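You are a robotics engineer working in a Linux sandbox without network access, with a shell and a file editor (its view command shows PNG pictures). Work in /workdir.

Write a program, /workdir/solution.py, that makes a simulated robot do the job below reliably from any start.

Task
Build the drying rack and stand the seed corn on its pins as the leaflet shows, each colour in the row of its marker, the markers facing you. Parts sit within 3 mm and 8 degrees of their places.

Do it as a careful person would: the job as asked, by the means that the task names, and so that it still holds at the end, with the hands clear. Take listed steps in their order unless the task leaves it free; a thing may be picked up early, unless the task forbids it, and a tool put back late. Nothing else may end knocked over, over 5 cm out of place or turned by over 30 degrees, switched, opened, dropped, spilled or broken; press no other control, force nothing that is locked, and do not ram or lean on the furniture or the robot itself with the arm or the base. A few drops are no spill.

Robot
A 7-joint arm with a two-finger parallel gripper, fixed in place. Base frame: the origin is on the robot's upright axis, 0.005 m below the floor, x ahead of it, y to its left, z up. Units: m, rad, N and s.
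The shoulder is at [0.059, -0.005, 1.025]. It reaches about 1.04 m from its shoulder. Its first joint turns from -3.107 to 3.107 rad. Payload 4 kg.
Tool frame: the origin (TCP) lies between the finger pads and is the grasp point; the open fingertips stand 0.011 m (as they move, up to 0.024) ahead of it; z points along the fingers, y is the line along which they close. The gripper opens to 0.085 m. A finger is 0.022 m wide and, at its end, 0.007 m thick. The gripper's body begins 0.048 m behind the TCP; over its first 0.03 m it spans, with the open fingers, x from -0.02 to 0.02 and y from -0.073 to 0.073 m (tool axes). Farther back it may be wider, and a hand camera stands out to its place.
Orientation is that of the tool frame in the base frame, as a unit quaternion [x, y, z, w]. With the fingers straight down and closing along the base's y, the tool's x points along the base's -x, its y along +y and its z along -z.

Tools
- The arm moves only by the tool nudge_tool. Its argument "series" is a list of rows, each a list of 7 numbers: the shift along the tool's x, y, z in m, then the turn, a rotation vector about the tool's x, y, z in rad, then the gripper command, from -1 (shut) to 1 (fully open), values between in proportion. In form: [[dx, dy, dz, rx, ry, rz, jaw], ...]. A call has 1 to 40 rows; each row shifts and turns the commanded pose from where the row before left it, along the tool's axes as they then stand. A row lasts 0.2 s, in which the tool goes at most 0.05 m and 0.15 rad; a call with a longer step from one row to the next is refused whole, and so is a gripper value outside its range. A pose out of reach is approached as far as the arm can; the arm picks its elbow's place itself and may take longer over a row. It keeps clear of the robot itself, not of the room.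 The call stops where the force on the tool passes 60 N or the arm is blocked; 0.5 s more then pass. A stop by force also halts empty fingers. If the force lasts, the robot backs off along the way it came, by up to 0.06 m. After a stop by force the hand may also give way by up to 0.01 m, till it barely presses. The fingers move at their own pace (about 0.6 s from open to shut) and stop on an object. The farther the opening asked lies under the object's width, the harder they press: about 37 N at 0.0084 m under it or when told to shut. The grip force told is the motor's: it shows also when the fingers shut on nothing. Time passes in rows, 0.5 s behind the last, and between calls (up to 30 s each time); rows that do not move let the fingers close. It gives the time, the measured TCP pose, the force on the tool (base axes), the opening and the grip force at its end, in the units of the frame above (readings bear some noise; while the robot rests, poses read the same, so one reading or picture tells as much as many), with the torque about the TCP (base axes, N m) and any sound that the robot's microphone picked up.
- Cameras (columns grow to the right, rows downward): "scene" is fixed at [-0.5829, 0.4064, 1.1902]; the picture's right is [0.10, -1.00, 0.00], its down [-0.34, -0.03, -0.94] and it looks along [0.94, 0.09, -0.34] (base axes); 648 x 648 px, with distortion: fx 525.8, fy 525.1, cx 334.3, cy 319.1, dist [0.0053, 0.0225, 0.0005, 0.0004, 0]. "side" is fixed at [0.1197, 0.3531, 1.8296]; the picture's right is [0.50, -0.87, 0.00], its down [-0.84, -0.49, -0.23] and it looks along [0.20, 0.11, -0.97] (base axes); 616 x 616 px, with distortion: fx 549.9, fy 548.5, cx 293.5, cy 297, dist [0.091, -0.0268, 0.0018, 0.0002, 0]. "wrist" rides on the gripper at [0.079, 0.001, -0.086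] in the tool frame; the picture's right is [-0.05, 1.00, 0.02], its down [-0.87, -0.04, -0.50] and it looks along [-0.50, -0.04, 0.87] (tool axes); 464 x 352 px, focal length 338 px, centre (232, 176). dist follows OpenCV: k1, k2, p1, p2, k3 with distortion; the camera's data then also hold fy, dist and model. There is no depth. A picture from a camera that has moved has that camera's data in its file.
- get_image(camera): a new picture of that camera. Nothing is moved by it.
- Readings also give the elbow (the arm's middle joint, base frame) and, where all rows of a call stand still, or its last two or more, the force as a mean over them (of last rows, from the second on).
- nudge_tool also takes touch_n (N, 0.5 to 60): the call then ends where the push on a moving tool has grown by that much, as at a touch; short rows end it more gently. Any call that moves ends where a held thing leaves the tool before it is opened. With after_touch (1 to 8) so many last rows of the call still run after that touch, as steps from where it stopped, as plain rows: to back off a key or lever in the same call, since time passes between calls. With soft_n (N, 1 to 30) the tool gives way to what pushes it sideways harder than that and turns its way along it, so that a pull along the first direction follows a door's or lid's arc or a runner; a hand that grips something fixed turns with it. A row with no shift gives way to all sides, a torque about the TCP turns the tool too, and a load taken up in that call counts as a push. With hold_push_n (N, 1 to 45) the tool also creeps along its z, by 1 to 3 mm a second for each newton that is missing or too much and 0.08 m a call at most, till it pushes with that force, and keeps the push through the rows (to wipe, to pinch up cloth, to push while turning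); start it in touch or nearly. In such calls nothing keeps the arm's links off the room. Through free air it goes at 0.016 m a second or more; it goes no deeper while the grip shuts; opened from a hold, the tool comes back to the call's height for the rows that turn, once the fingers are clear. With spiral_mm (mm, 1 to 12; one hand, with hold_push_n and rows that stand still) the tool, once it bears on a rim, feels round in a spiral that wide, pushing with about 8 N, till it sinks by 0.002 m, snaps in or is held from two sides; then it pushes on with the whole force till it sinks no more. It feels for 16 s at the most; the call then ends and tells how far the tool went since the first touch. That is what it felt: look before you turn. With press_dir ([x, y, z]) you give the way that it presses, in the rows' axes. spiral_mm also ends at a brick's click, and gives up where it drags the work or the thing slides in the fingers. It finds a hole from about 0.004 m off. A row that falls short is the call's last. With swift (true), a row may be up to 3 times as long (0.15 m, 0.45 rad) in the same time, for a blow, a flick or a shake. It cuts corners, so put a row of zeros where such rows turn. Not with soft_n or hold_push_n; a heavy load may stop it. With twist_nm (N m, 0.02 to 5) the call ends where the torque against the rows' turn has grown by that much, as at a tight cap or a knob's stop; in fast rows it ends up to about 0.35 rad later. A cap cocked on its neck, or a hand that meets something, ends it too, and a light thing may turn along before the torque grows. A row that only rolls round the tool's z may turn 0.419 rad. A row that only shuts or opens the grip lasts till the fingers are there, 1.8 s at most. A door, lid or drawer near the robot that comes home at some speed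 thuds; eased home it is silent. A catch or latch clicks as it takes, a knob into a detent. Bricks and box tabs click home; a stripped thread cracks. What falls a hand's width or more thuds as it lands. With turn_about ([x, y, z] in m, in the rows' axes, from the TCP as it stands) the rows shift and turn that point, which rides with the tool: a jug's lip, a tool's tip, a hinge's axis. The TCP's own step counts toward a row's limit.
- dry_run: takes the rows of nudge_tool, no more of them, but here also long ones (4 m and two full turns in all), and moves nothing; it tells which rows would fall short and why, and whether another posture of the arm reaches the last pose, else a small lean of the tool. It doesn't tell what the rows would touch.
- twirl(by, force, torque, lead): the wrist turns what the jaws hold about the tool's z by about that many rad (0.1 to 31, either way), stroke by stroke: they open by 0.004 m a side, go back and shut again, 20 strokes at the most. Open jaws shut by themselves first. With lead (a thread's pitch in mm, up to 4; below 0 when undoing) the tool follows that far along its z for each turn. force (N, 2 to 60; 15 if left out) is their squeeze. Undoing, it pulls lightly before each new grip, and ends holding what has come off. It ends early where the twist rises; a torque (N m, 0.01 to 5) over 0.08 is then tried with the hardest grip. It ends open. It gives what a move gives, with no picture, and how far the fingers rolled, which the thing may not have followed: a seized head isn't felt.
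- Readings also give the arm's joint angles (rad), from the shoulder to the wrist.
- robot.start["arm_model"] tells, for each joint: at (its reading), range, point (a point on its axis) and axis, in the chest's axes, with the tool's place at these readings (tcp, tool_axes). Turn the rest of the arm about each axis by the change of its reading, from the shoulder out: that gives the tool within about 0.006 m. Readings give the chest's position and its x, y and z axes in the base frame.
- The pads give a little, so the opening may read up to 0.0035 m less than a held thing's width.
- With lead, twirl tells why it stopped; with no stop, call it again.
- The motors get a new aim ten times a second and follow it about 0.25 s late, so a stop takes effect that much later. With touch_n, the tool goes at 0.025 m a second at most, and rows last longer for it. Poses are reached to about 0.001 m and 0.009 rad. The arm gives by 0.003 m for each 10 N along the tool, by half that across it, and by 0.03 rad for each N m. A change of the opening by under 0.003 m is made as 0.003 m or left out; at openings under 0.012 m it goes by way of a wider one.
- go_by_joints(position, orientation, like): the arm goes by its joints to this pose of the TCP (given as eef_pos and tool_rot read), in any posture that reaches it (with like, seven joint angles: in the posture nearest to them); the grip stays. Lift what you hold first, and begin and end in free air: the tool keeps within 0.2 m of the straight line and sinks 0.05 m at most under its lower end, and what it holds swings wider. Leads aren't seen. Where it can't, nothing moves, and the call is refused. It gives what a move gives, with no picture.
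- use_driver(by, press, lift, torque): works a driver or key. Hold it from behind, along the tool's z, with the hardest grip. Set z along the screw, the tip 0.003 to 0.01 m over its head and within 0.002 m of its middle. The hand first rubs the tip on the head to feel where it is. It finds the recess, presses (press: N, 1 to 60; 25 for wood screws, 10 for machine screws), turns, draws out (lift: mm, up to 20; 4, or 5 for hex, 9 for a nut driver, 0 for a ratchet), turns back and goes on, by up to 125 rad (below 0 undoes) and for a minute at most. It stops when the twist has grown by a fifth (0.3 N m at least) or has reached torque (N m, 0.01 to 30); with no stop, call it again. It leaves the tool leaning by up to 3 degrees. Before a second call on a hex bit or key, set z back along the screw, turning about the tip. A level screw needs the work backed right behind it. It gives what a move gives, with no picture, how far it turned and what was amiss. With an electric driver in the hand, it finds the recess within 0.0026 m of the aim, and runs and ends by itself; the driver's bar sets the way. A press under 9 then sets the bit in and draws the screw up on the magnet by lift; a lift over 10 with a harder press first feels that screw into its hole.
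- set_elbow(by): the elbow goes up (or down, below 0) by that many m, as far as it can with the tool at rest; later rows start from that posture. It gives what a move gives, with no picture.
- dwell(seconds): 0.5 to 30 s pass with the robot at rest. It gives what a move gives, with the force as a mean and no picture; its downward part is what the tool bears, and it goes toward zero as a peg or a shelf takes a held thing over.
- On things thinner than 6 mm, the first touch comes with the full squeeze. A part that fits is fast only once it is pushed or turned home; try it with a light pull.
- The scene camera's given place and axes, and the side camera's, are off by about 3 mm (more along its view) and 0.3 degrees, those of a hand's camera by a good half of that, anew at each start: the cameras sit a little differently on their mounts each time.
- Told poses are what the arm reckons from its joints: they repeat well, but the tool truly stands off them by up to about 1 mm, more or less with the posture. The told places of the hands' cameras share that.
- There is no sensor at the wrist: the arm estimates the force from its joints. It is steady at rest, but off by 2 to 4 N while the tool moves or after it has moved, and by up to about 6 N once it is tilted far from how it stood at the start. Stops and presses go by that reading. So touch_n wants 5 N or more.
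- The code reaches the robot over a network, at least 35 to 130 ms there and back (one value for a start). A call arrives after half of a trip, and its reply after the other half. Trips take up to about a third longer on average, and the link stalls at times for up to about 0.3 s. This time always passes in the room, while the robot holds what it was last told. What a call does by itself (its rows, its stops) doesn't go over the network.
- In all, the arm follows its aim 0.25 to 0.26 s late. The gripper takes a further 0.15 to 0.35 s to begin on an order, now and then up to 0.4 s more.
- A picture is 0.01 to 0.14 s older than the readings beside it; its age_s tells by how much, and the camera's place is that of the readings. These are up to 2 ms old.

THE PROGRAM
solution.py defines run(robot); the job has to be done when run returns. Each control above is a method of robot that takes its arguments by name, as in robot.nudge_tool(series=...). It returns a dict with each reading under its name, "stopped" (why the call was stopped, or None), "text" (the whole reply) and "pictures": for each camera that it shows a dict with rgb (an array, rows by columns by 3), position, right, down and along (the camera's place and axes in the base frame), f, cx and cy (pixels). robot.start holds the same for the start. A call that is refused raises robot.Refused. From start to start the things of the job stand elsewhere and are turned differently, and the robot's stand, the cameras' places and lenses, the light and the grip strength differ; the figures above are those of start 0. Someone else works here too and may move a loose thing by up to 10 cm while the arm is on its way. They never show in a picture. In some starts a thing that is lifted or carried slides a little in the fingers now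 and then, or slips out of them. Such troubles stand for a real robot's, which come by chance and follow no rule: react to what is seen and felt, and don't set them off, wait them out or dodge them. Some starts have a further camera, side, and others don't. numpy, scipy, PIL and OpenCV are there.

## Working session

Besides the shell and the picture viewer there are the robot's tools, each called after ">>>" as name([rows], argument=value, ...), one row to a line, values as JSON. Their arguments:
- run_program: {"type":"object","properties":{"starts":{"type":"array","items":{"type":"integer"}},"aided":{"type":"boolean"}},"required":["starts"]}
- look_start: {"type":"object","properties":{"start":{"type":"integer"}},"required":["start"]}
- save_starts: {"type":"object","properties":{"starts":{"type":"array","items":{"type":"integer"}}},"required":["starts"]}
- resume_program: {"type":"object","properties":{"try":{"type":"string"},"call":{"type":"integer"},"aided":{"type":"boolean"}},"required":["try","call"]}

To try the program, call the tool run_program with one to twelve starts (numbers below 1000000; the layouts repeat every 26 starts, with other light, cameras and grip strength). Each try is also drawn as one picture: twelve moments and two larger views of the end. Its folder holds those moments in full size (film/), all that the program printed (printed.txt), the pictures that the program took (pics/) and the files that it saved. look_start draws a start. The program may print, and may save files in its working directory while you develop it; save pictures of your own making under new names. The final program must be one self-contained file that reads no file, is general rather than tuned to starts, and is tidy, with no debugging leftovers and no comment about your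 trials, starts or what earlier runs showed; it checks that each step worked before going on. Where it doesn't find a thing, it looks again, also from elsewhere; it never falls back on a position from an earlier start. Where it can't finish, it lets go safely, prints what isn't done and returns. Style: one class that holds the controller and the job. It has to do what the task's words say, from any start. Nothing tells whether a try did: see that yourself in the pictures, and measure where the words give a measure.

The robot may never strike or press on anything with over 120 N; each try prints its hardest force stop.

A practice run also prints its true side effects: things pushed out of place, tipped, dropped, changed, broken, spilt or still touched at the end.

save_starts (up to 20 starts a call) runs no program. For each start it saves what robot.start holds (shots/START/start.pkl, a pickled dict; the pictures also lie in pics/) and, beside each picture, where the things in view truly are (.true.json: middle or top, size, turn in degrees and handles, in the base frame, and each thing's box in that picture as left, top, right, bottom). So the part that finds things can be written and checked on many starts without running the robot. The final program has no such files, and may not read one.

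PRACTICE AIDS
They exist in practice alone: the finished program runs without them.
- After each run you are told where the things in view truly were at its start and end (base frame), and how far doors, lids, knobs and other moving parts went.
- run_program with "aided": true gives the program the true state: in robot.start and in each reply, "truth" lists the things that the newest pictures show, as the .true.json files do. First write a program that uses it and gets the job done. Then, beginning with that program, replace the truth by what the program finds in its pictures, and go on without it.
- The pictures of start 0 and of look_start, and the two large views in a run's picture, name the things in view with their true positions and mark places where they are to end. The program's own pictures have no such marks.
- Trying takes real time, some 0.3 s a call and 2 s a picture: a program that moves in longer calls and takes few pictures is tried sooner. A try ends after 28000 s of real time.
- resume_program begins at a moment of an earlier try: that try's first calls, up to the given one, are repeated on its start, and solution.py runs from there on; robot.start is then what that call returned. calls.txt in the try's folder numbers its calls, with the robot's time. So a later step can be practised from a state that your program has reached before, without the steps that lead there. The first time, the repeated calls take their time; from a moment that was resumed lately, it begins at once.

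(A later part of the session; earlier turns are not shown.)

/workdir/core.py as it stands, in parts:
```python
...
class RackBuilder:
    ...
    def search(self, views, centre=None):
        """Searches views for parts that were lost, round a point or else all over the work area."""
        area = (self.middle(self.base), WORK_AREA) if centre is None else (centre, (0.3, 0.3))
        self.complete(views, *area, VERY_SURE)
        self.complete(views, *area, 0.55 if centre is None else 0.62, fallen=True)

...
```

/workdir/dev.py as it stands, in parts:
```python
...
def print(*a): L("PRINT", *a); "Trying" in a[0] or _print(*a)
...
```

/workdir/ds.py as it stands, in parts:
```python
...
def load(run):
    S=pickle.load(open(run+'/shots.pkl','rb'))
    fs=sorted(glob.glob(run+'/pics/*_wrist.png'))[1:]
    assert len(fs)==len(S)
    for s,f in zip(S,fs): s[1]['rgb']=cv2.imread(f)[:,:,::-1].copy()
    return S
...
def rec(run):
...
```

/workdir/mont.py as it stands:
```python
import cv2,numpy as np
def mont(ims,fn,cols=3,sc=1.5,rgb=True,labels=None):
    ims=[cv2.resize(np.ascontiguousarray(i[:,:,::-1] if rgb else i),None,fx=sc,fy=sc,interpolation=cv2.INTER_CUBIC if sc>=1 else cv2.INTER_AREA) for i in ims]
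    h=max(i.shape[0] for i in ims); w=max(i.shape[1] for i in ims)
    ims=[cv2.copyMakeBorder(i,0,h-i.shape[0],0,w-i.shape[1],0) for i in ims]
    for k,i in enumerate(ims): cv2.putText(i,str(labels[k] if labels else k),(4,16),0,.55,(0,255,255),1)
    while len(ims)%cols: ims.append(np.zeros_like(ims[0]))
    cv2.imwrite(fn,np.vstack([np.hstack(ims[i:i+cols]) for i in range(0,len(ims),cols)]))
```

```bash
cd /workdir && cat mk.py ed.py ds.py x_drop.py && sed -n 1,200p dev.py && cat seg.sh last.py t_flat.py
```

```text
import glob,sys
def source(): return ''.join(open(f).read() for f in sorted(glob.glob('/workdir/src/*.py')))
if __name__=='__main__':
    s=source(); open('/workdir/core.py','w').write(s)
    if len(sys.argv)>1:
        if sys.argv[1]!='final':
            for f in sys.argv[1:]: s+='\n\n'+open(f).read()
        open('/workdir/solution.py','w').write(s)
import glob
def sub(a,b):
    fs=[f for f in glob.glob('/workdir/src/*.py') if a in open(f).read()]
    assert len(fs)==1,(fs,a[:70]); s=open(fs[0]).read(); assert s.count(a)==1,(s.count(a),a[:70]); open(fs[0],'w').write(s.replace(a,b))
def meth(name,new):
    """replace a whole method/function (new may be '' or hold several)"""
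    import re
    for f in glob.glob('/workdir/src/*.py'):
        s=open(f).read(); m=re.search(r'^( *)(@staticmethod\n *)?def %s\(.*\n((\1 .*)?\n)*'%name,s,re.M)
        if m:
            new=new.strip('\n'); open(f,'w').write(s[:m.start()]+(new+('\n\n' if m.group(1) else '\n\n\n') if new else '')+s[m.end():]); return
    assert 0,name
import pickle,glob,cv2,numpy as np,os
from core import *
from mont import mont
np.set_printoptions(precision=2,suppress=True,linewidth=200)
def load(run):
    S=pickle.load(open(run+'/shots.pkl','rb'))
    fs=sorted(glob.glob(run+'/pics/*_wrist.png'))[1:]
    assert len(fs)==len(S)
    for s,f in zip(S,fs): s[1]['rgb']=cv2.imread(f)[:,:,::-1].copy()
    return S
RUNS=sorted(glob.glob('runs/005_*'))
class Fake:
    def __init__(s): s.start=pickle.load(open('/workdir/shots/0/start.pkl','rb'))
    def get_image(s,camera): return s.start
def mkb(): return RackBuilder(Fake())
def kind_of(t): return [k for k in ("base", "side", "rail", "marker", "ear") if k in t["name"]][0]
def col_of(t): return ([c for c in COLOURS if t["name"].startswith(c)] + ["wood"])[0]
def true_part(b,t):
    kind=kind_of(t); R = turn(Z * (t["yaw"] + (90 if kind == "side" else 0)) * DEG)
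    p=b.new_part(kind, pose(np.array(t["centre"]) - b.shapes[kind].middle[2] * Z, R), col_of(t)); p.tilt=t['tilt']; p.centre=np.array(t['centre']); return p
def scene(r,cal=True):
    """builder, views (with .name), true parts"""
    S=load(r); b=mkb(); V=[]
    for n,p,o,t in S:
        v=b.make_view(p,pose(o['eef_pos'],Rotation.from_quat(o['tool_rot']).as_matrix()),o['gripper_width']); v.name=n; v.id=len(V); V.append(v)
    b.mount=inverse(V[0].tool)@V[0].told
    T=[]
    for s in S:
        for t in s[3]:
            if not any(u['name']==t['name'] and norm(np.subtract(u['centre'],t['centre']))<.015 for u in T): T.append(t)
    T.sort(key=lambda t:'base' not in t['name'])
    b.set_scale(T[0]['size'][0]/.32); P=[true_part(b,t) for t in T]
    if cal: b.calibrate(P[0],[v for v in V if v.name in('cal','survey')])
    return b,V,P
def draw(b,v,parts,sc=2,col=(0,255,0),crop=None):
    im=cv2.resize(v.rgb,None,fx=sc,fy=sc,interpolation=cv2.INTER_CUBIC).clip(0,255).astype('u1')
    for p in parts:
        pts,_=b.outline(p,v,[])
        for u in (b.project(v,pts)+.5)*sc-.5: cv2.circle(im,tuple(np.clip(u,-9,9999).round().astype(int).tolist()),1 if sc>1.5 else 0,col,-1)
    if crop:
        c=(b.project(v,b.middle(parts[0]))*sc); im=cv2.getRectSubPix(im,(crop,crop),tuple(map(float,c)))
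    return im
def rec(run):
    meta,snaps=pickle.load(open(run+'/rec.pkl','rb')); b=mkb()
    fs=sorted(glob.glob(run+'/pics/*_wrist.png'),key=lambda f:int(os.path.basename(f).split('_')[0]))[-len(meta):]
    class Vs(dict):
        def __missing__(s,i):
            p,tool,op,truth,n=meta[i]; p=dict(p,rgb=cv2.imread(fs[i])[:,:,::-1]); v=b.make_view(p,tool,op); v.id=i; v.truth=truth; v.n=n; v.raw=p['rgb']; s[i]=v; return v
    V=Vs(); V.count=len(meta); b.mount=inverse(V[0].tool)@V[0].told
    if snaps: b.camera_fix=snaps[-1]['fix']; b.set_scale(snaps[-1]['scale'])
    return b,V,snaps
def setwhite(b,S):
    px=np.vstack([v.rgb[v.free>0][::17] for v in S]); m=px.min(1); lo,hi=np.percentile(m,(85,97)); b.white=np.median(px[(m>=lo)&(m<=hi)],0)
def at(b,s,after=True):
    """load the state of a fit snap; gives its group"""
    b.__dict__.update(pickle.loads(s['state'])); b.set_scale(b.scale); G=[b.parts[k] for k in s['group']]
    if after:
        for g,a in zip(G,s['after']): g.pose=a
    return G
def truth_of(b,v,p):
    T=[t for t in v.truth or [] if p.kind in t['name']]
    t=min(T,key=lambda t:norm(t['centre']-b.middle(p)),default=None)
    return t if t and norm(t['centre']-b.middle(p))<.03 else None
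class Dropper(Dev):
    def travel(s, goal, opening=None):
        if s.held and _sys._getframe(1).f_code.co_name == "insert":
            k = [q is s.cur for q in s.seats].index(True)
            if k in s.drops:
                s.drops.remove(k); R = s.route(goal); n = max(1, int(len(R) * s.rng.uniform(*WHERE)) - 2)
                steps = [inverse(a) @ b for a, b in zip([s.tool] + R, R)][:n + 2] + [np.eye(4)] * 2
                rows = [[float(v) for v in (*st[:3, 3], *turn_of(st), -1 if i < n else min(1, (s.opening + .012) / .0425 - 1))] for i, st in enumerate(steps)]
                s.note(s.robot.nudge_tool(series=rows[:40])); s.follow([s.tool] * 2)
                L("DROP", k, s.name(s.held), n, len(R), P(s.held.pose)); s.check_hold()
        super().travel(goal, opening)
    def fill(s, seat):
        s.cur = seat; super().fill(seat)
        if SPY.t > 4000: raise ValueError("too long")
WHERE = (0.2, 1.1)
def main(b):
    b.__class__ = Dropper; b.rng = np.random.default_rng(int(abs(b.tool[:3, 3]).sum() * 1e6))
    b.drops = [b.rng.integers(0, 5), b.rng.integers(5, 11), b.rng.integers(11, 17)]; L("drops", b.drops); b.run()
# ---- development wrapper (never part of the final file)
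import pickle as _pk, copy as _cp, time as _tm, traceback as _tb, sys as _sys
np.set_printoptions(precision=2, suppress=True, linewidth=220)
_LOG = open("log.txt", "w", buffering=1)
def P(T):
    return "[%.1f %.1f %.1f | yaw %.2f tilt %.2f]" % (*(T[:3, 3] * 1e3), bearing(T[:3, 0]) / DEG, np.arccos(np.clip(T[2, 2], -1, 1)) / DEG)
class Spy:
    def __init__(s, r):
        s._r = r; s.start = dict(r.start); s.Refused = r.Refused; s.n = 0; s.truth = None; s.t = 0
        s.start.setdefault("arm_model", {'point': [[0.06, 0.0, -0.1284], [0.0587, -0.0052, 0.0], [0.117, -0.026, 0.2012], [0.1736, -0.0353, 0.4037], [0.3226, 0.0839, 0.3196], [0.3998, 0.142, 0.2762], [0.3999, 0.1424, 0.1087]], 'tcp': [0.4001, 0.1426, -0.0333]})
    def __getattr__(s, name):
        def f(**k):
            try: o = getattr(s._r, name)(**k)
            except s.Refused as e: L("REFUSED", name, str(e)[:200]); raise
            s.n += 1; s.t = o.get("time", s.t)
            if name == "get_image": s.truth = o.get("truth")
            if "eef_pos" in o: s.last = o
            extra = [l for l in o["text"].split("\n") if l.split(":")[0] not in ("time", "eef_pos", "tool_rot", "ft_force", "torque", "gripper_width", "gripper_force", "joint angles", "elbow", "joints allow a turn about the tool's z of", "chest position", "chest axes", "taken", "every row is in reach")]
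            extra = [l for l in extra if "mean" not in l and "force on the tool changed" not in l]
            if extra: L("   >>", name, {a: b for a, b in k.items() if a != "series"}, " / ".join(extra)[:260])
            return o
        return f
_print = print
def print(*a): L("PRINT", *a); "Trying" in a[0] or _print(*a)
def L(*a): _print("%d %.0fs" % (SPY.n, SPY.t), *a, file=_LOG)
class Dev(RackBuilder):
    def __init__(s, robot):
        s.meta = []; s.snaps = []; s.states = []
        super().__init__(robot)
    def make_view(s, picture, tool, opening):
        v = super().make_view(picture, tool, opening); v.id = len(s.meta)
        s.meta.append(({k: x for k, x in picture.items() if k != "rgb"}, tool, opening, SPY.truth, SPY.n)); return v
    def true_of(s, part):
        T = [t for t in SPY.truth or [] if part.kind in t["name"]]
        if not T: return ""
        t = min(T, key=lambda t: norm(t["centre"] - s.middle(part))); d = (s.middle(part) - t["centre"]) * 1e3
        return "TRUE%s t%s" % ((d @ np.column_stack([heading(bearing(s.tool[:3, 0])), heading(bearing(s.tool[:3, 0]) + np.pi / 2), Z])).round(1), t["tilt"]) if norm(d) < 30 else ""
    def state(s):
        d = {k: v for k, v in s.__dict__.items() if k not in ("robot", "meta", "snaps", "floor", "states")}
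        return _pk.dumps(d)
    def fit(s, group, views, *a, **k):
        who = [_sys._getframe(i).f_code.co_name for i in (1, 2)]
        who = [{"confirm": "pick", "locate": "inspect"}.get(w, w) for w in who]
        if "hunt" in who: return super().fit(group, views, *a, **k)
        part = group[0]; st = s.state(); before = part.pose.copy(); m0 = s.middle(part); r = super().fit(group, views, *a, **k)
        s.snaps.append(dict(n=SPY.n, group=[i for g in group for i, p in enumerate(s.parts) if p is g], state=st, after=[p.pose for p in group], views=[v.id for v in views], a=a, k=k, fix=s.camera_fix, scale=s.scale, who=who, r=r))
        if who[0] == "see_hold": s.rs.append("%.2f" % r)
        elif not {"inspect", "drag_base", "track_rack", "insert", "check_seat"} & set(who) or r < .6 or norm(s.middle(part) - m0) > .004:
            L("  f#%d" % (len(s.snaps) - 1), who[who[0] == "refit"], s.name(part), "v%d" % views[-1].id, "%.2f" % r, "d", ((s.middle(part) - m0) * 1e3).round(1), (turn_of(part.pose @ inverse(before)) / DEG).round(1), s.true_of(part))
        return r
    def refit(s, part, *a, **k):
        part.score = super().refit(part, *a, **k); return part.score
    def mark(s, name):
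        s.states.append((SPY.n, name, s.state())); return "s#%d" % (len(s.states) - 1)
    def hunt(s, kind, colour, count, views, *a, **k):
        m = s.mark("hunt"); F = super().hunt(kind, colour, count, views, *a, **k)
        L("hunt", m, kind, colour, count, "v%d-%d" % (views[0].id, views[-1].id), ["%.2f%s" % (p.score, "" if p.pose[2, 2] > .9 else "L") for p in F], "MISSING" * (len(F) < count)); return F
    def calibrate(s, base, views):
        r = super().calibrate(base, views); L("cal %.2f %.3f" % (r, s.scale), P(base.pose), s.true_of(base)); return r
    def read_leaflet(s):
        r = super().read_leaflet(); L("leaflet", r, "v%d" % (len(s.meta) - 1)); return r
    def unwind(s):
        L("UNWIND", s.joints, _sys._getframe(1).f_code.co_name); super().unwind()
    def fill(s, seat):
        L("=== FILL", [q is seat for q in s.seats].index(True), s.name(seat), "try", seat.tries, s.mark("fill")); s.dump(); super().fill(seat)
    def pick(s, plan):
        t = plan.part.pose @ plan.grasp.hold; g = plan.goal @ plan.grasp.hold
        L("pick", s.mark("pick"), s.name(plan.part), P(plan.part.pose), "sure %.2f" % plan.part.score, "cost %.1f gap %.0f/%.0f lean %.0f/%.0f strain %.1f/%.1f" % (plan.cost, plan.gap * 1e3, 1e3 * s.clearance(g, plan.grasp.width + FINGER_PLAY, plan.part), np.arccos(-t[2, 2] * .999999) / DEG, np.arccos(-g[2, 2] * .999999) / DEG, s.strain(t), s.strain(g)), (plan.grasp.hold[:3, 3] * 1e3).round())
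        super().pick(plan); L("  held w %.1f" % (s.opening * 1e3), SPY.last["gripper_force"])
    def see_hold(s, view, *a):
        s.rs = []; p = s.held; before = p.pose; t0 = s.true_of(p); super().see_hold(view, *a)
        L("  hold f#%d v%d" % (len(s.snaps) - 3, view.id), *s.rs, "foot", ((p.pose - before)[:3, 3] * 1e3 @ turn(bearing(s.tool[:3, 0]) * Z)).round(1), "rot %.1f" % (norm(turn_of(p.pose @ inverse(before))) / DEG), t0, "->", s.true_of(p))
    def press(s, goal, *a, **k):
        r = super().press(goal, *a, **k); L("  lower short %.1f" % (r * 1e3), "xy", ((s.held.pose - goal)[:2, 3] * 1e3).round(1), "F", SPY.last["ft_force"], "JAM" * int(r > .0025)); return r
    def check_seat(s, seat, part, views):
        r = super().check_seat(seat, part, views); L("  seat", s.name(part), "ok" if r else "NOT SEATED", P(inverse(s.base.pose @ seat.pose) @ part.pose), "f#%d v%d %.2f" % (len(s.snaps) - 1, views[-1].id, s.snaps[-1]["r"])); return r
    def drag_base(s, path):
        L("drag", s.mark("drag"), len(path), P(s.base.pose), P(path[-1])); super().drag_base(path)
    def dump(s):
        _pk.dump((s.meta, s.snaps), open("rec.pkl", "wb"))
        if s.floor: s.floor.layers = {}
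        _pk.dump((s.states, s.floor), open("states.pkl", "wb"))
def run(robot):
    global SPY
    SPY = Spy(robot); b = Dev(SPY); t0 = _tm.time(); c0 = _tm.process_time()
    try: main(b)
    except Exception: L(_tb.format_exc()); print(_tb.format_exc()[-500:])
    finally: b.dump(); L("real %.0f cpu %.0f" % (_tm.time() - t0, _tm.process_time() - c0))
def main(b): b.run()
#!/bin/bash
# seg.sh RUN "FILL 11 .* try 1" [lines]
grep -A${3:-30} -m1 "=== $2" runs/$1/log.txt | grep -v "force on the tool changed" | cut -c1-${4:-150}
"""python3 last.py RUN:kind[:nth snap from end or f#N] ... -> crops with fitted outline"""
from ds import *
import sys
ims=[];lab=[]
for a in sys.argv[1:]:
    r,kind,*n=a.split(':'); b,V,S=rec(glob.glob('runs/%s_start%s'%tuple(r.split('/')))[0])
    I=[i for i,s in enumerate(S) if len(s['views'])>1] if not n else [int(n[0])]
    for i in I[::-1]:
        p=at(b,S[i])[0]
        if kind in b.name(p).replace(' ','_'): break
    for v in S[i]['views'][:2]: ims.append(draw(b,V[v],[p],2 if p.colour in COLOURS else 1.2,crop=300)); lab.append('%s f%d %.2f'%(r,i,S[i]['r']))
    print(a,i,p.pose[:3,3],p.pose[2,:3],truth_of(b,V[v],p) and truth_of(b,V[v],p)['tilt'])
mont(ims,'v/a.png',4,1,labels=lab)
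from ds import *
import time,sys
run='runs/012_start50'; states,floor=pickle.load(open(run+'/states.pkl','rb'))
b=mkb()
def load(k):
    b.__dict__.update(pickle.loads([s for s in states if s[1]=='fill'][k][2])); b.floor=floor; b.set_scale(b.scale)
def P(T): return "[%.0f %.0f %.0f up %s]"%(*(T[:3,3]*1e3),T[2,:3].round(1))
for k,kind,roll in((3,'rail',90),):
  for yaw in ((0,90,180,270) if kind=="side" else (50,70,230,250)):
    load(k); seat=b.open_seats()[0]; ps=b.parts_for(seat); p=ps[0]; b.parts=[q for q in b.parts if not any(q is r for r in ps[1:])]
    m=b.middle(p); m=m if kind=='rail' else b.middle(b.base)
    p.pose=pose((*m[:2],0),turn(yaw*DEG*Z))@b.resting(kind,turn(roll*DEG*X),b.table+(.008 if kind=='rail' else .018*b.scale)); o=[]; t=time.time()
    for i in range(5):
        try: pl=b.plan_for(seat)
        except RuntimeError as e: o.append('FAIL'); break
        o.append('%s c%.1f w%.0f %s'%(pl.part.kind,pl.cost,pl.grasp.width*1e3,P(pl.goal))); pl.part.pose=pl.goal
        if any(np.allclose(pl.goal,g) for g in b.seat_turns(seat)): break
    print(kind,roll,yaw,'%.0fs'%(time.time()-t),*o)
```

```bash
cd /workdir && cat stats.py t_tilts.py; ls runs | wc -l; df -h /workdir | tail -1; ls shots | wc -l; ls
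```

```text
import sys,glob,re
for r in sorted(glob.glob('runs/%s_*'%sys.argv[1])):
    o=r[-7:]
    for l in open(r+'/log.txt'):
        if '=== FILL' in l:
            w=l.split(); o+=' |'+w[4]+w[w.index('try')-1][0]
        elif 'lower short' in l: o+=' %d'%round(float(l.split()[4]))
        elif 'DROP' in l: o+=' DROP'
        elif 'NOT SEATED' in l: o+=' NS'
        elif 'PRINT' in l: o+=' '+('slip' if 'slipped' in l else 'gone' if 'no longer' in l else 'reach' if 'reach' in l else '!')
        elif 'real' in l: o+='  '+l.strip()
    print(o)
import json,glob,os
o=[]
for s in sorted((int(d) for d in os.listdir('shots')),key=lambda s:(s%26,s)):
    T={}
    for f in glob.glob('shots/%d/pics/*.true.json'%s):
        J=json.load(open(f))
        for t in (J if isinstance(J,list) else J.get('things',[])): T[tuple(t['centre'])]=t
    x=['%s%d'%(t['name'].split()[-1][0],t['tilt']) for t in T.values() if t.get('tilt',0)>1]
    if x: o.append('%d(%d):%s'%(s,s%26,','.join(x)))
print(' '.join(o))
69
/dev/vda        252G  8.3G   73G  11% /
45
b2.py
b_hold.py
core.py
dev.py
ds.py
e.py
e1.py
e2.py
e3.py
e4.py
ed.py
exp.py
exp0.py
last.py
lib0.py
mk.py
mk_hold.py
mont.py
o0
o1
pics
res.py
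runs
seg.sh
shots
show.py
solution.py
src
start0
stats.py
t.py
t1.py
t2.py
t_cal.py
t_col.py
t_fing.py
t_first.py
t_flat.py
t_geo.py
t_hold.py
t_leaf.py
t_mem.py
t_off.py
t_plan.py
t_side.py
t_spin.py
t_tilts.py
t_wood.py
t_z.py
tr.py
v
x_drop.py
x_spin.py
```

>>> save_starts(starts=[111,113,120,123,137,139,146,149,163,165,172,175,189,191,198,201,215,217,224,227])

```text
shots/111: start.pkl, pics/000_scene.true.json, pics/000_wrist.true.json, pics/000_side.true.json
shots/113: start.pkl, pics/000_scene.true.json, pics/000_wrist.true.json, pics/000_side.true.json
shots/120: start.pkl, pics/000_scene.true.json, pics/000_wrist.true.json, pics/000_side.true.json
shots/123: start.pkl, pics/000_scene.true.json, pics/000_wrist.true.json, pics/000_side.true.json
shots/137: start.pkl, pics/000_scene.true.json, pics/000_wrist.true.json, pics/000_side.true.json
shots/139: start.pkl, pics/000_scene.true.json, pics/000_wrist.true.json, pics/000_side.true.json
shots/146: start.pkl, pics/000_scene.true.json, pics/000_wrist.true.json, pics/000_side.true.json
shots/149: start.pkl, pics/000_scene.true.json, pics/000_wrist.true.json, pics/000_side.true.json
shots/163: start.pkl, pics/000_scene.true.json, pics/000_wrist.true.json, pics/000_side.true.json
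shots/165: start.pkl, pics/000_scene.true.json, pics/000_wrist.true.json, pics/000_side.true.json
shots/172: start.pkl, pics/000_scene.true.json, pics/000_wrist.true.json, pics/000_side.true.json
shots/175: start.pkl, pics/000_scene.true.json, pics/000_wrist.true.json, pics/000_side.true.json
shots/189: start.pkl, pics/000_scene.true.json, pics/000_wrist.true.json, pics/000_side.true.json
shots/191: start.pkl, pics/000_scene.true.json, pics/000_wrist.true.json, pics/000_side.true.json
shots/198: start.pkl, pics/000_scene.true.json, pics/000_wrist.true.json, pics/000_side.true.json
shots/201: start.pkl, pics/000_scene.true.json, pics/000_wrist.true.json, pics/000_side.true.json
shots/215: start.pkl, pics/000_scene.true.json, pics/000_wrist.true.json, pics/000_side.true.json
shots/217: start.pkl, pics/000_scene.true.json, pics/000_wrist.true.json, pics/000_side.true.json
shots/224: start.pkl, pics/000_scene.true.json, pics/000_wrist.true.json, pics/000_side.true.json
shots/227: start.pkl, pics/000_scene.true.json, pics/000_wrist.true.json, pics/000_side.true.json
```

```bash
cd /workdir && python3 t_tilts.py
```

```text
0(0):e92,e92 78(0):e92 2(2):e92 80(2):e92 7(7):m101 85(7):m101 111(7):m101 137(7):m101 163(7):m101 189(7):m101 215(7):m101 8(8):e92,e92 9(9):m101 87(9):m101 113(9):m101 139(9):m101 165(9):m101 191(9):m101 217(9):m101 12(12):r6 90(12):r6 13(13):e92 91(13):e92 16(16):e78,m102 94(16):e80,m103 120(16):e93,m103 146(16):e77,m103 172(16):m103 198(16):m101 224(16):m104 19(19):m101,e92 97(19):m101,e92 123(19):m101,e92 149(19):m101,e93 175(19):m101,e92 201(19):m101,e92 227(19):m101,e92
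```

```bash
cd /workdir && export OMP_NUM_THREADS=1 && grep -n "marker" runs/015_start71/log.txt | cut -c1-170 | head -24; python3 - <<'E'
from ds import *
b,V,S=rec('runs/015_start71')
seen=None
meta=pickle.load(open('runs/015_start71/rec.pkl','rb'))[0]
last={}
for i,m in enumerate(meta):
    for t in m[3] or []:
        if 'marker' in t['name']:
            k=(t['tilt'],tuple(np.round(t['centre'],2)))
            if last.get(t['name'])!=k and i<140: print(i,t['name'],k)
            last[t['name']]=k
E
```

```text
328:55 88s   f#307 refit red marker v10 0.87 d [-0.1 -1.   8.2] [ 0.5  1.  -8.4] TRUE[-1.1  1.1 -0.9] t0
329:55 88s   f#308 refit red marker v21 0.47 d [-0.5  1.1 -0.6] [ 2.9  1.5 -0. ] 
330:55 88s   f#309 refit red marker v20 0.49 d [ 2.6 -1.6 -6.9] [-0.3 -0.8 -6.7] 
331:55 88s   f#310 refit red marker v21 0.44 d [-0.9 -0.2  0.7] [ 2.9  1.5 -1.3] 
332:55 88s   f#311 refit red marker v21 0.56 d [ 1.9 -1.8 -7.5] [ 0.3  1.2 -8.8] 
333:55 88s   f#312 refit red marker v21 0.48 d [ 4.9  3.8 -6.9] [ 0.5 -1.1  7.9] 
334:55 88s   f#313 refit red marker v21 0.87 d [-0.1 -0.9  0.2] [ 0.7  0.9 -1.2] TRUE[-1.   1.2 -0.8] t0
335:55 88s   f#314 refit red marker v21 0.47 d [ 1.1  2.7 -5.5] [ 3.2  1.9 -0.9] 
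336:55 88s   f#315 refit red marker v21 0.56 d [  3.3   4.  -14.1] [ 0.6 -0.3  8. ] 
337:55 88s   f#316 refit red marker v21 0.51 d [  2.6   1.3 -11.9] [1.2 1.2 1.1] 
338:55 88s   f#317 refit red marker v21 0.38 d [ 7.1 -4.6 -9.1] [-2.7  0.5  0.1] 
339:55 88s   f#318 refit red marker v21 0.44 d [-1.1  5.2 -4.7] [ 1.1  1.7 -1.4] 
340:55 88s   f#319 refit red marker v9 0.05 d [-2.8  2.7  0.8] [-1.4  1.4 -0.8] 
341:55 88s   f#320 refit red marker v20 0.26 d [ 0.8 -5.1  6.8] [-4.7 -3.2 -2.8] 
342:55 88s   f#321 refit red marker v11 0.03 d [ 0.6 -2.1  0.7] [ 1.2 -0.9  4.2] 
343:55 88s   f#322 refit red marker v21 0.23 d [-5.4 -1.4  9.7] [-14.3   1.3  -3.2] 
344:55 88s   f#323 refit red marker v10 0.07 d [0.4 5.3 1.8] [ 1.4  1.  -0.3] 
345:55 88s   f#324 refit red marker v21 0.29 d [ 1.  -1.6  4.7] [-6.7 -3.9 -4.6] 
346:55 88s   f#325 refit red marker v21 0.26 d [-1.9 -1.2  3.8] [-14.   -3.4  -4. ] 
347:55 88s   f#326 refit red marker v20 0.26 d [ 5.1 -1.6  3.7] [12.5 21.2 -1.2] 
348:55 88s   f#327 refit red marker v20 0.25 d [ 0.3 -4.9 -0.1] [-1.4  3.7  5.6] 
349:55 88s   f#328 refit red marker v21 0.31 d [ 0.3  0.5 -1.8] [-15.4  -8.4  -1.4] 
350:55 88s   f#329 refit red marker v21 0.29 d [-0.1 -3.2  0.9] [ 0.1 -4.7  2.2] 
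351:55 88s   f#330 refit red marker v21 0.35 d [ 6.  -4.   2.3] [-2.9 -3.6 11.9] 
0 blue name marker (64, (np.float64(0.45), np.float64(0.05), np.float64(0.75)))
0 yellow name marker (0, (np.float64(0.56), np.float64(-0.15), np.float64(0.76)))
0 red name marker (0, (np.float64(0.62), np.float64(-0.1), np.float64(0.77)))
109 red name marker (1, (np.float64(0.54), np.float64(0.39), np.float64(0.9)))
110 red name marker (0, (np.float64(0.54), np.float64(0.39), np.float64(0.86)))
116 yellow name marker (0, (np.float64(0.49), np.float64(0.37), np.float64(0.88)))
117 yellow name marker (0, (np.float64(0.49), np.float64(0.37), np.float64(0.83)))
123 blue name marker (64, (np.float64(0.44), np.float64(0.35), np.float64(0.85)))
125 blue name marker (64, (np.float64(0.36), np.float64(0.53), np.float64(0.8)))
126 blue name marker (64, (np.float64(0.36), np.float64(0.53), np.float64(0.76)))
132 blue name marker (64, (np.float64(0.44), np.float64(0.35), np.float64(0.85)))
133 blue name marker (64, (np.float64(0.44), np.float64(0.34), np.float64(0.85)))
134 blue name marker (64, (np.float64(0.36), np.float64(0.53), np.float64(0.8)))
135 blue name marker (64, (np.float64(0.36), np.float64(0.53), np.float64(0.76)))
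```

```bash
cd /workdir && grep -v "f#" runs/015_start55/log.txt | grep -A4 "pick.*marker" | cut -c1-190 | sed -n 1,70p
```

```text
294 477s pick s#24 red marker [567.4 37.5 739.3 | yaw 139.64 tilt 0.01] sure 0.87 cost 0.2 gap 40/10 lean 10/10 strain 0.0/0.0 [ 3. -0. 53.]
303 491s   held w 7.7 39.9
304 494s    >> nudge_tool {} heard: thud
305 495s DROP 5 red marker 8 29 [573.0 173.6 882.0 | yaw -175.71 tilt 6.50]
305 495s PRINT Trying again: the red marker slipped out of the fingers.
--
356 586s pick s#29 red marker [575.7 155.4 759.7 | yaw -67.79 tilt 101.00] sure 0.78 cost 8.1 gap 11/14 lean 11/11 strain 0.3/0.1 [ 0. 21. 35.]
365 602s PRINT Trying again: the fingers did not get hold of the red marker.
370 609s === FILL 5 red marker try 4 s#30
378 621s pick s#31 red marker [575.8 156.4 760.0 | yaw -67.43 tilt 101.00] sure 0.79 cost 8.3 gap 5/13 lean 4/4 strain 0.0/0.2 [ 0. 19. 32.]
385 634s PRINT Trying again: the fingers did not get hold of the red marker.
390 641s === FILL 5 red marker try 5 s#32
398 654s pick s#33 red marker [575.9 156.4 759.9 | yaw -67.34 tilt 101.00] sure 0.79 cost 8.5 gap 12/14 lean 4/4 strain 0.9/0.2 [ 0. 19. 32.]
405 671s PRINT Trying again: the fingers did not get hold of the red marker.
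411 684s === FILL 5 red marker try 6 s#34
419 696s pick s#35 red marker [575.8 156.4 760.0 | yaw -67.41 tilt 101.00] sure 0.79 cost 8.7 gap 11/13 lean 11/11 strain 0.9/0.1 [ 0. 20. 35.]
428 717s PRINT Trying again: the fingers did not get hold of the red marker.
433 729s === FILL 5 red marker try 7 s#36
441 742s pick s#37 red marker [575.2 157.8 760.2 | yaw -65.89 tilt 101.01] sure 0.80 cost 7.8 gap 11/12 lean 11/11 strain 0.3/0.0 [-0. 20. 35.]
450 758s PRINT Trying again: the fingers did not get hold of the red marker.
455 764s === FILL 5 red marker try 8 s#38
463 778s pick s#39 red marker [575.8 157.3 759.9 | yaw -66.48 tilt 101.00] sure 0.79 cost 8.5 gap 12/13 lean 4/4 strain 0.9/0.2 [ 0. 19. 32.]
470 796s PRINT Trying again: the fingers did not get hold of the red marker.
476 808s === FILL 5 red marker try 9 s#40
484 822s pick s#41 red marker [575.5 157.3 760.1 | yaw -66.35 tilt 101.00] sure 0.79 cost 8.3 gap 5/13 lean 4/4 strain 0.0/0.2 [ 0. 19. 32.]
491 836s PRINT Trying again: the fingers did not get hold of the red marker.
496 843s === FILL 5 red marker try 10 s#42
504 857s pick s#43 red marker [575.7 157.3 760.0 | yaw -66.35 tilt 101.00] sure 0.79 cost 8.5 gap 11/13 lean 11/11 strain 0.8/0.0 [ 0. 20. 35.]
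511 874s PRINT Trying again: the fingers did not get hold of the red marker.
516 886s === FILL 5 red marker try 11 s#44
524 899s pick s#45 red marker [575.6 157.3 760.1 | yaw -66.31 tilt 101.01] sure 0.80 cost 8.9 gap 11/13 lean 11/11 strain 0.3/0.0 [-0. 20. 35.]
531 912s PRINT Trying again: the fingers did not get hold of the red marker.
536 921s === FILL 5 red marker try 12 s#46
544 935s pick s#47 red marker [575.7 157.5 760.2 | yaw -66.32 tilt 101.01] sure 0.79 cost 9.2 gap 5/12 lean 4/4 strain 0.0/0.2 [-0. 18. 32.]
553 952s   held w 41.1 39.6
559 965s   lower short -0.8 xy [ 0.9 -0.7] F [-0.5, -0.7, 1.0] 
562 969s === FILL 5 red marker try 13 s#48
569 978s pick s#49 red marker [263.6 651.9 760.2 | yaw -96.60 tilt 101.01] sure 0.84 cost 3.4 gap 10/14 lean 51/50 strain 0.4/0.0 [-0. 20. 42.]
578 994s   held w 41.1 39.7
584 1006s   lower short 0.0 xy [-0.5  0.1] F [-0.8, -1.1, -1.6] 
587 1010s === FILL 5 red marker try 14 s#50
594 1020s pick s#51 red marker [236.0 655.9 747.3 | yaw 89.89 tilt 0.03] sure 0.86 cost 0.2 gap 40/9 lean 10/10 strain 0.0/0.0 [-3.  0. 53.]
603 1033s   held w 7.7 39.8
608 1041s   lower short 1.8 xy [ 0.5 -0.6] F [-1.3, -0.7, 1.1] 
616 1052s === FILL 6 yellow marker try 1 s#52
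624 1062s pick s#53 yellow marker [428.0 113.4 739.4 | yaw 108.24 tilt 0.02] sure 0.85 cost 0.0 gap 40/8 lean 0/0 strain 0.0/0.0 [ 0.  0. 53.]
633 1076s   held w 7.7 39.9
638 1087s   lower short 1.3 xy [0.1 0.6] F [0.8, -0.9, 0.6] 
646 1100s === FILL 7 blue marker try 1 s#54
654 1109s pick s#55 blue marker [421.5 193.8 747.1 | yaw -41.06 tilt 0.04] sure 0.86 cost 0.8 gap 34/20 lean 0/0 strain 0.0/0.0 [ 0.  0. 49.]
663 1122s   held w 41.1 39.4
668 1131s   lower short 1.1 xy [-0.4  0.1] F [-0.8, -0.8, -0.9] 
676 1142s === FILL 8 red ear try 1 s#56
683 1151s pick s#57 red ear [525.9 267.4 747.1 | yaw -38.81 tilt 0.03] sure 0.87 cost 0.0 gap 18/22 lean 0/0 strain 0.0/0.0 [ 0.  0. 57.]
```

```bash
cd /workdir && export OMP_NUM_THREADS=1 && grep -n -A14 "pick s#29" runs/015_start55/log.txt | cut -c1-200; python3 show.py 015_start55 88 89 90 91 2>&1 | tail -2; cat show.py
```

```text
679:356 586s pick s#29 red marker [575.7 155.4 759.7 | yaw -67.79 tilt 101.00] sure 0.78 cost 8.1 gap 11/14 lean 11/11 strain 0.3/0.1 [ 0. 21. 35.]
680-360 594s   f#635 refit red marker v102 0.79 d [-0.  0. -0.] [-0.  0.  0.] TRUE[-0.6  0.5 -1. ] t101
681-365 602s PRINT Trying again: the fingers did not get hold of the red marker.
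682-370 609s   seat rail ok [-0.1 -0.2 1.0 | yaw 0.04 tilt 0.74] f#637 v104 0.91
683-370 609s   seat rail ok [-0.2 0.1 0.8 | yaw 0.05 tilt 0.64] f#638 v104 0.90
684-370 609s   seat rail ok [0.6 0.5 -0.5 | yaw -0.08 tilt 0.95] f#639 v104 0.89
685-370 609s === FILL 5 red marker try 4 s#30
686-378 621s   f#640 refit red ear v106 0.88 d [ 0.3 -0.3  1.2] [0.3 0.3 0. ] 
687-378 621s   f#641 refit red ear v106 0.86 d [-0.3  0.3  0.2] [0.1 0.  0. ] 
688-378 621s   f#642 refit yellow ear v105 0.79 d [-0.1  0.3 -0.1] [ 0.4  0.2 -0. ] TRUE[-0.7  1.4 -0.8] t0
689-378 621s   f#643 refit yellow ear v105 0.78 d [-0.   0.1 -0.1] [0.1 0.  0. ] TRUE[-0.7  1.5 -0.5] t0
690-378 621s   f#644 refit blue ear v107 0.90 d [ 0.5 -0.2  0.5] [ 0.3  1.  -0. ] TRUE[-1.4  0.1  0.1] t0
691-378 621s   f#645 refit blue ear v107 0.90 d [-0.6  0.4  0.1] [0. 0. 0.] TRUE[-1.8  0.7 -0.4] t0
692-378 621s   f#646 refit blue ear v105 0.92 d [ 0.   0.2 -0.7] [ 0.  0. -0.] TRUE[-0.8  1.2 -1.8] t0
693-378 621s   f#647 refit blue ear v105 0.91 d [-0.   0.  -0.6] [ 0. -0. -0.] TRUE[-0.8  1.2 -1. ] t0
"""python3 show.py RUN v1 v2 ... [--sc 1] : montage of wrist views"""
from ds import *
import sys
b,V,S=rec('runs/'+sys.argv[1]); I=[int(a) for a in sys.argv[2:]]
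mont([V[i].raw for i in I],'v/a.png',3,1,labels=I)
```

```bash
cd /workdir && export OMP_NUM_THREADS=1 && python3 show.py 015_start55 100 101 102 105 106 107
```

```text
(no output)
```

View /workdir/v/a.png

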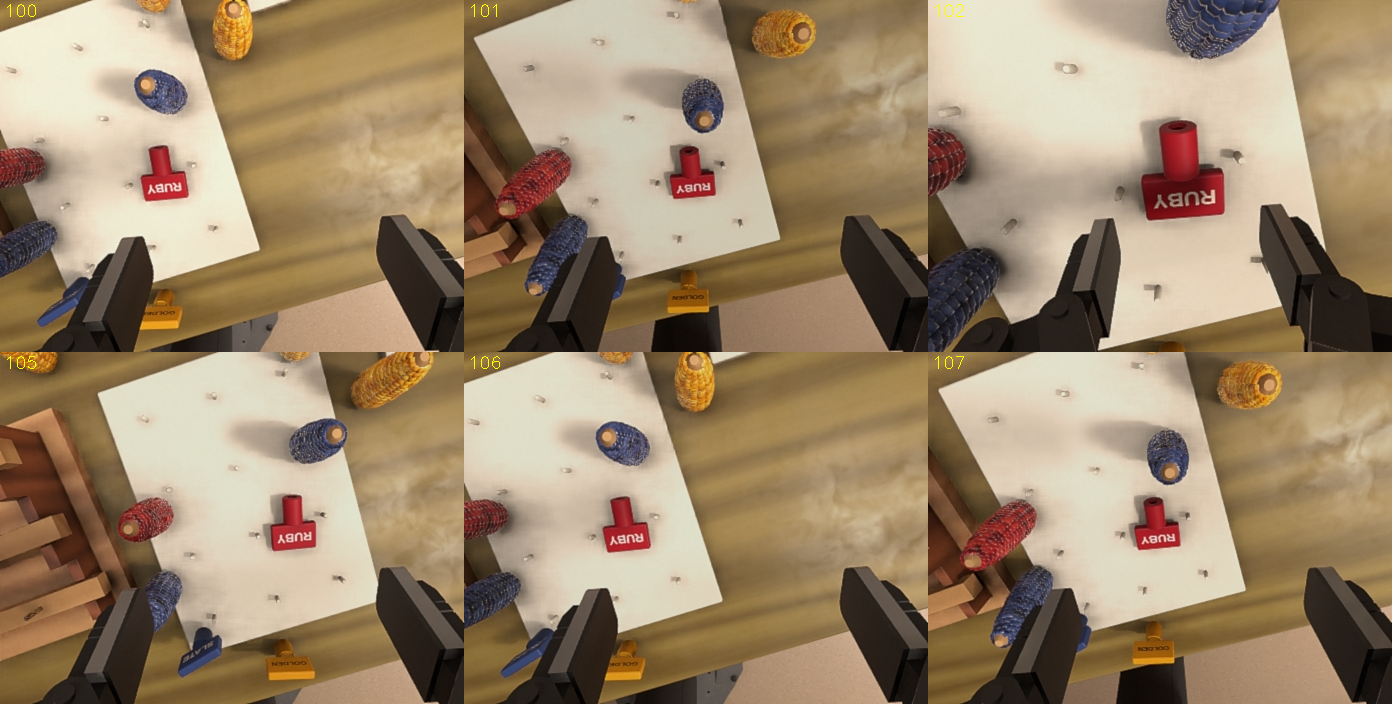

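```bash
cd /workdir && export OMP_NUM_THREADS=1 && python3 - <<'E'
import glob,re,numpy as np,collections
D=collections.defaultdict(list)
for r in sorted(glob.glob('runs/01[2-5]_*')):
    for l in open(r+'/log.txt'):
        m=re.search(r' pick s#\d+ (.*?) \[.*tilt ([\d.]+)\] sure ([\d.]+)',l)
        if m: D[m[1]+(' L' if float(m[2])>20 else '')].append((float(m[3]),r[5:]))
for k in sorted(D):
    s=sorted(D[k]); a=np.array([x[0] for x in s]); print(k,len(a),np.percentile(a,[5,25,50,95]).round(2),[x for x in s if x[0]<.68][:8])
E
```

```text
blue ear 61 [0.74 0.77 0.78 0.82] [(0.66, '015_start56')]
blue ear L 12 [0.83 0.83 0.85 0.89] []
blue marker 52 [0.56 0.58 0.82 0.88] [(0.49, '015_start71'), (0.55, '015_start71'), (0.55, '015_start71'), (0.57, '015_start71'), (0.57, '015_start71'), (0.57, '015_start71'), (0.58, '015_start71'), (0.58, '015_start71')]
blue marker L 3 [0.82 0.84 0.87 0.87] []
rail 102 [0.56 0.83 0.87 0.9 ] [(0.53, '015_start57'), (0.54, '015_start57'), (0.55, '015_start57'), (0.55, '015_start57'), (0.56, '015_start57'), (0.56, '015_start57'), (0.56, '015_start57'), (0.56, '015_start57')]
rail L 3 [0.79 0.81 0.83 0.87] []
red ear 64 [0.71 0.79 0.81 0.87] []
red ear L 2 [0.78 0.78 0.79 0.8 ] []
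red marker 32 [0.82 0.84 0.86 0.89] [(0.61, '012_start49')]
red marker L 17 [0.79 0.79 0.8  0.87] []
side 58 [0.71 0.76 0.81 0.84] [(0.67, '015_start52')]
yellow ear 57 [0.75 0.85 0.87 0.9 ] [(0.66, '012_start51')]
yellow ear L 7 [0.84 0.87 0.88 0.9 ] []
yellow marker 28 [0.79 0.84 0.86 0.89] []
```

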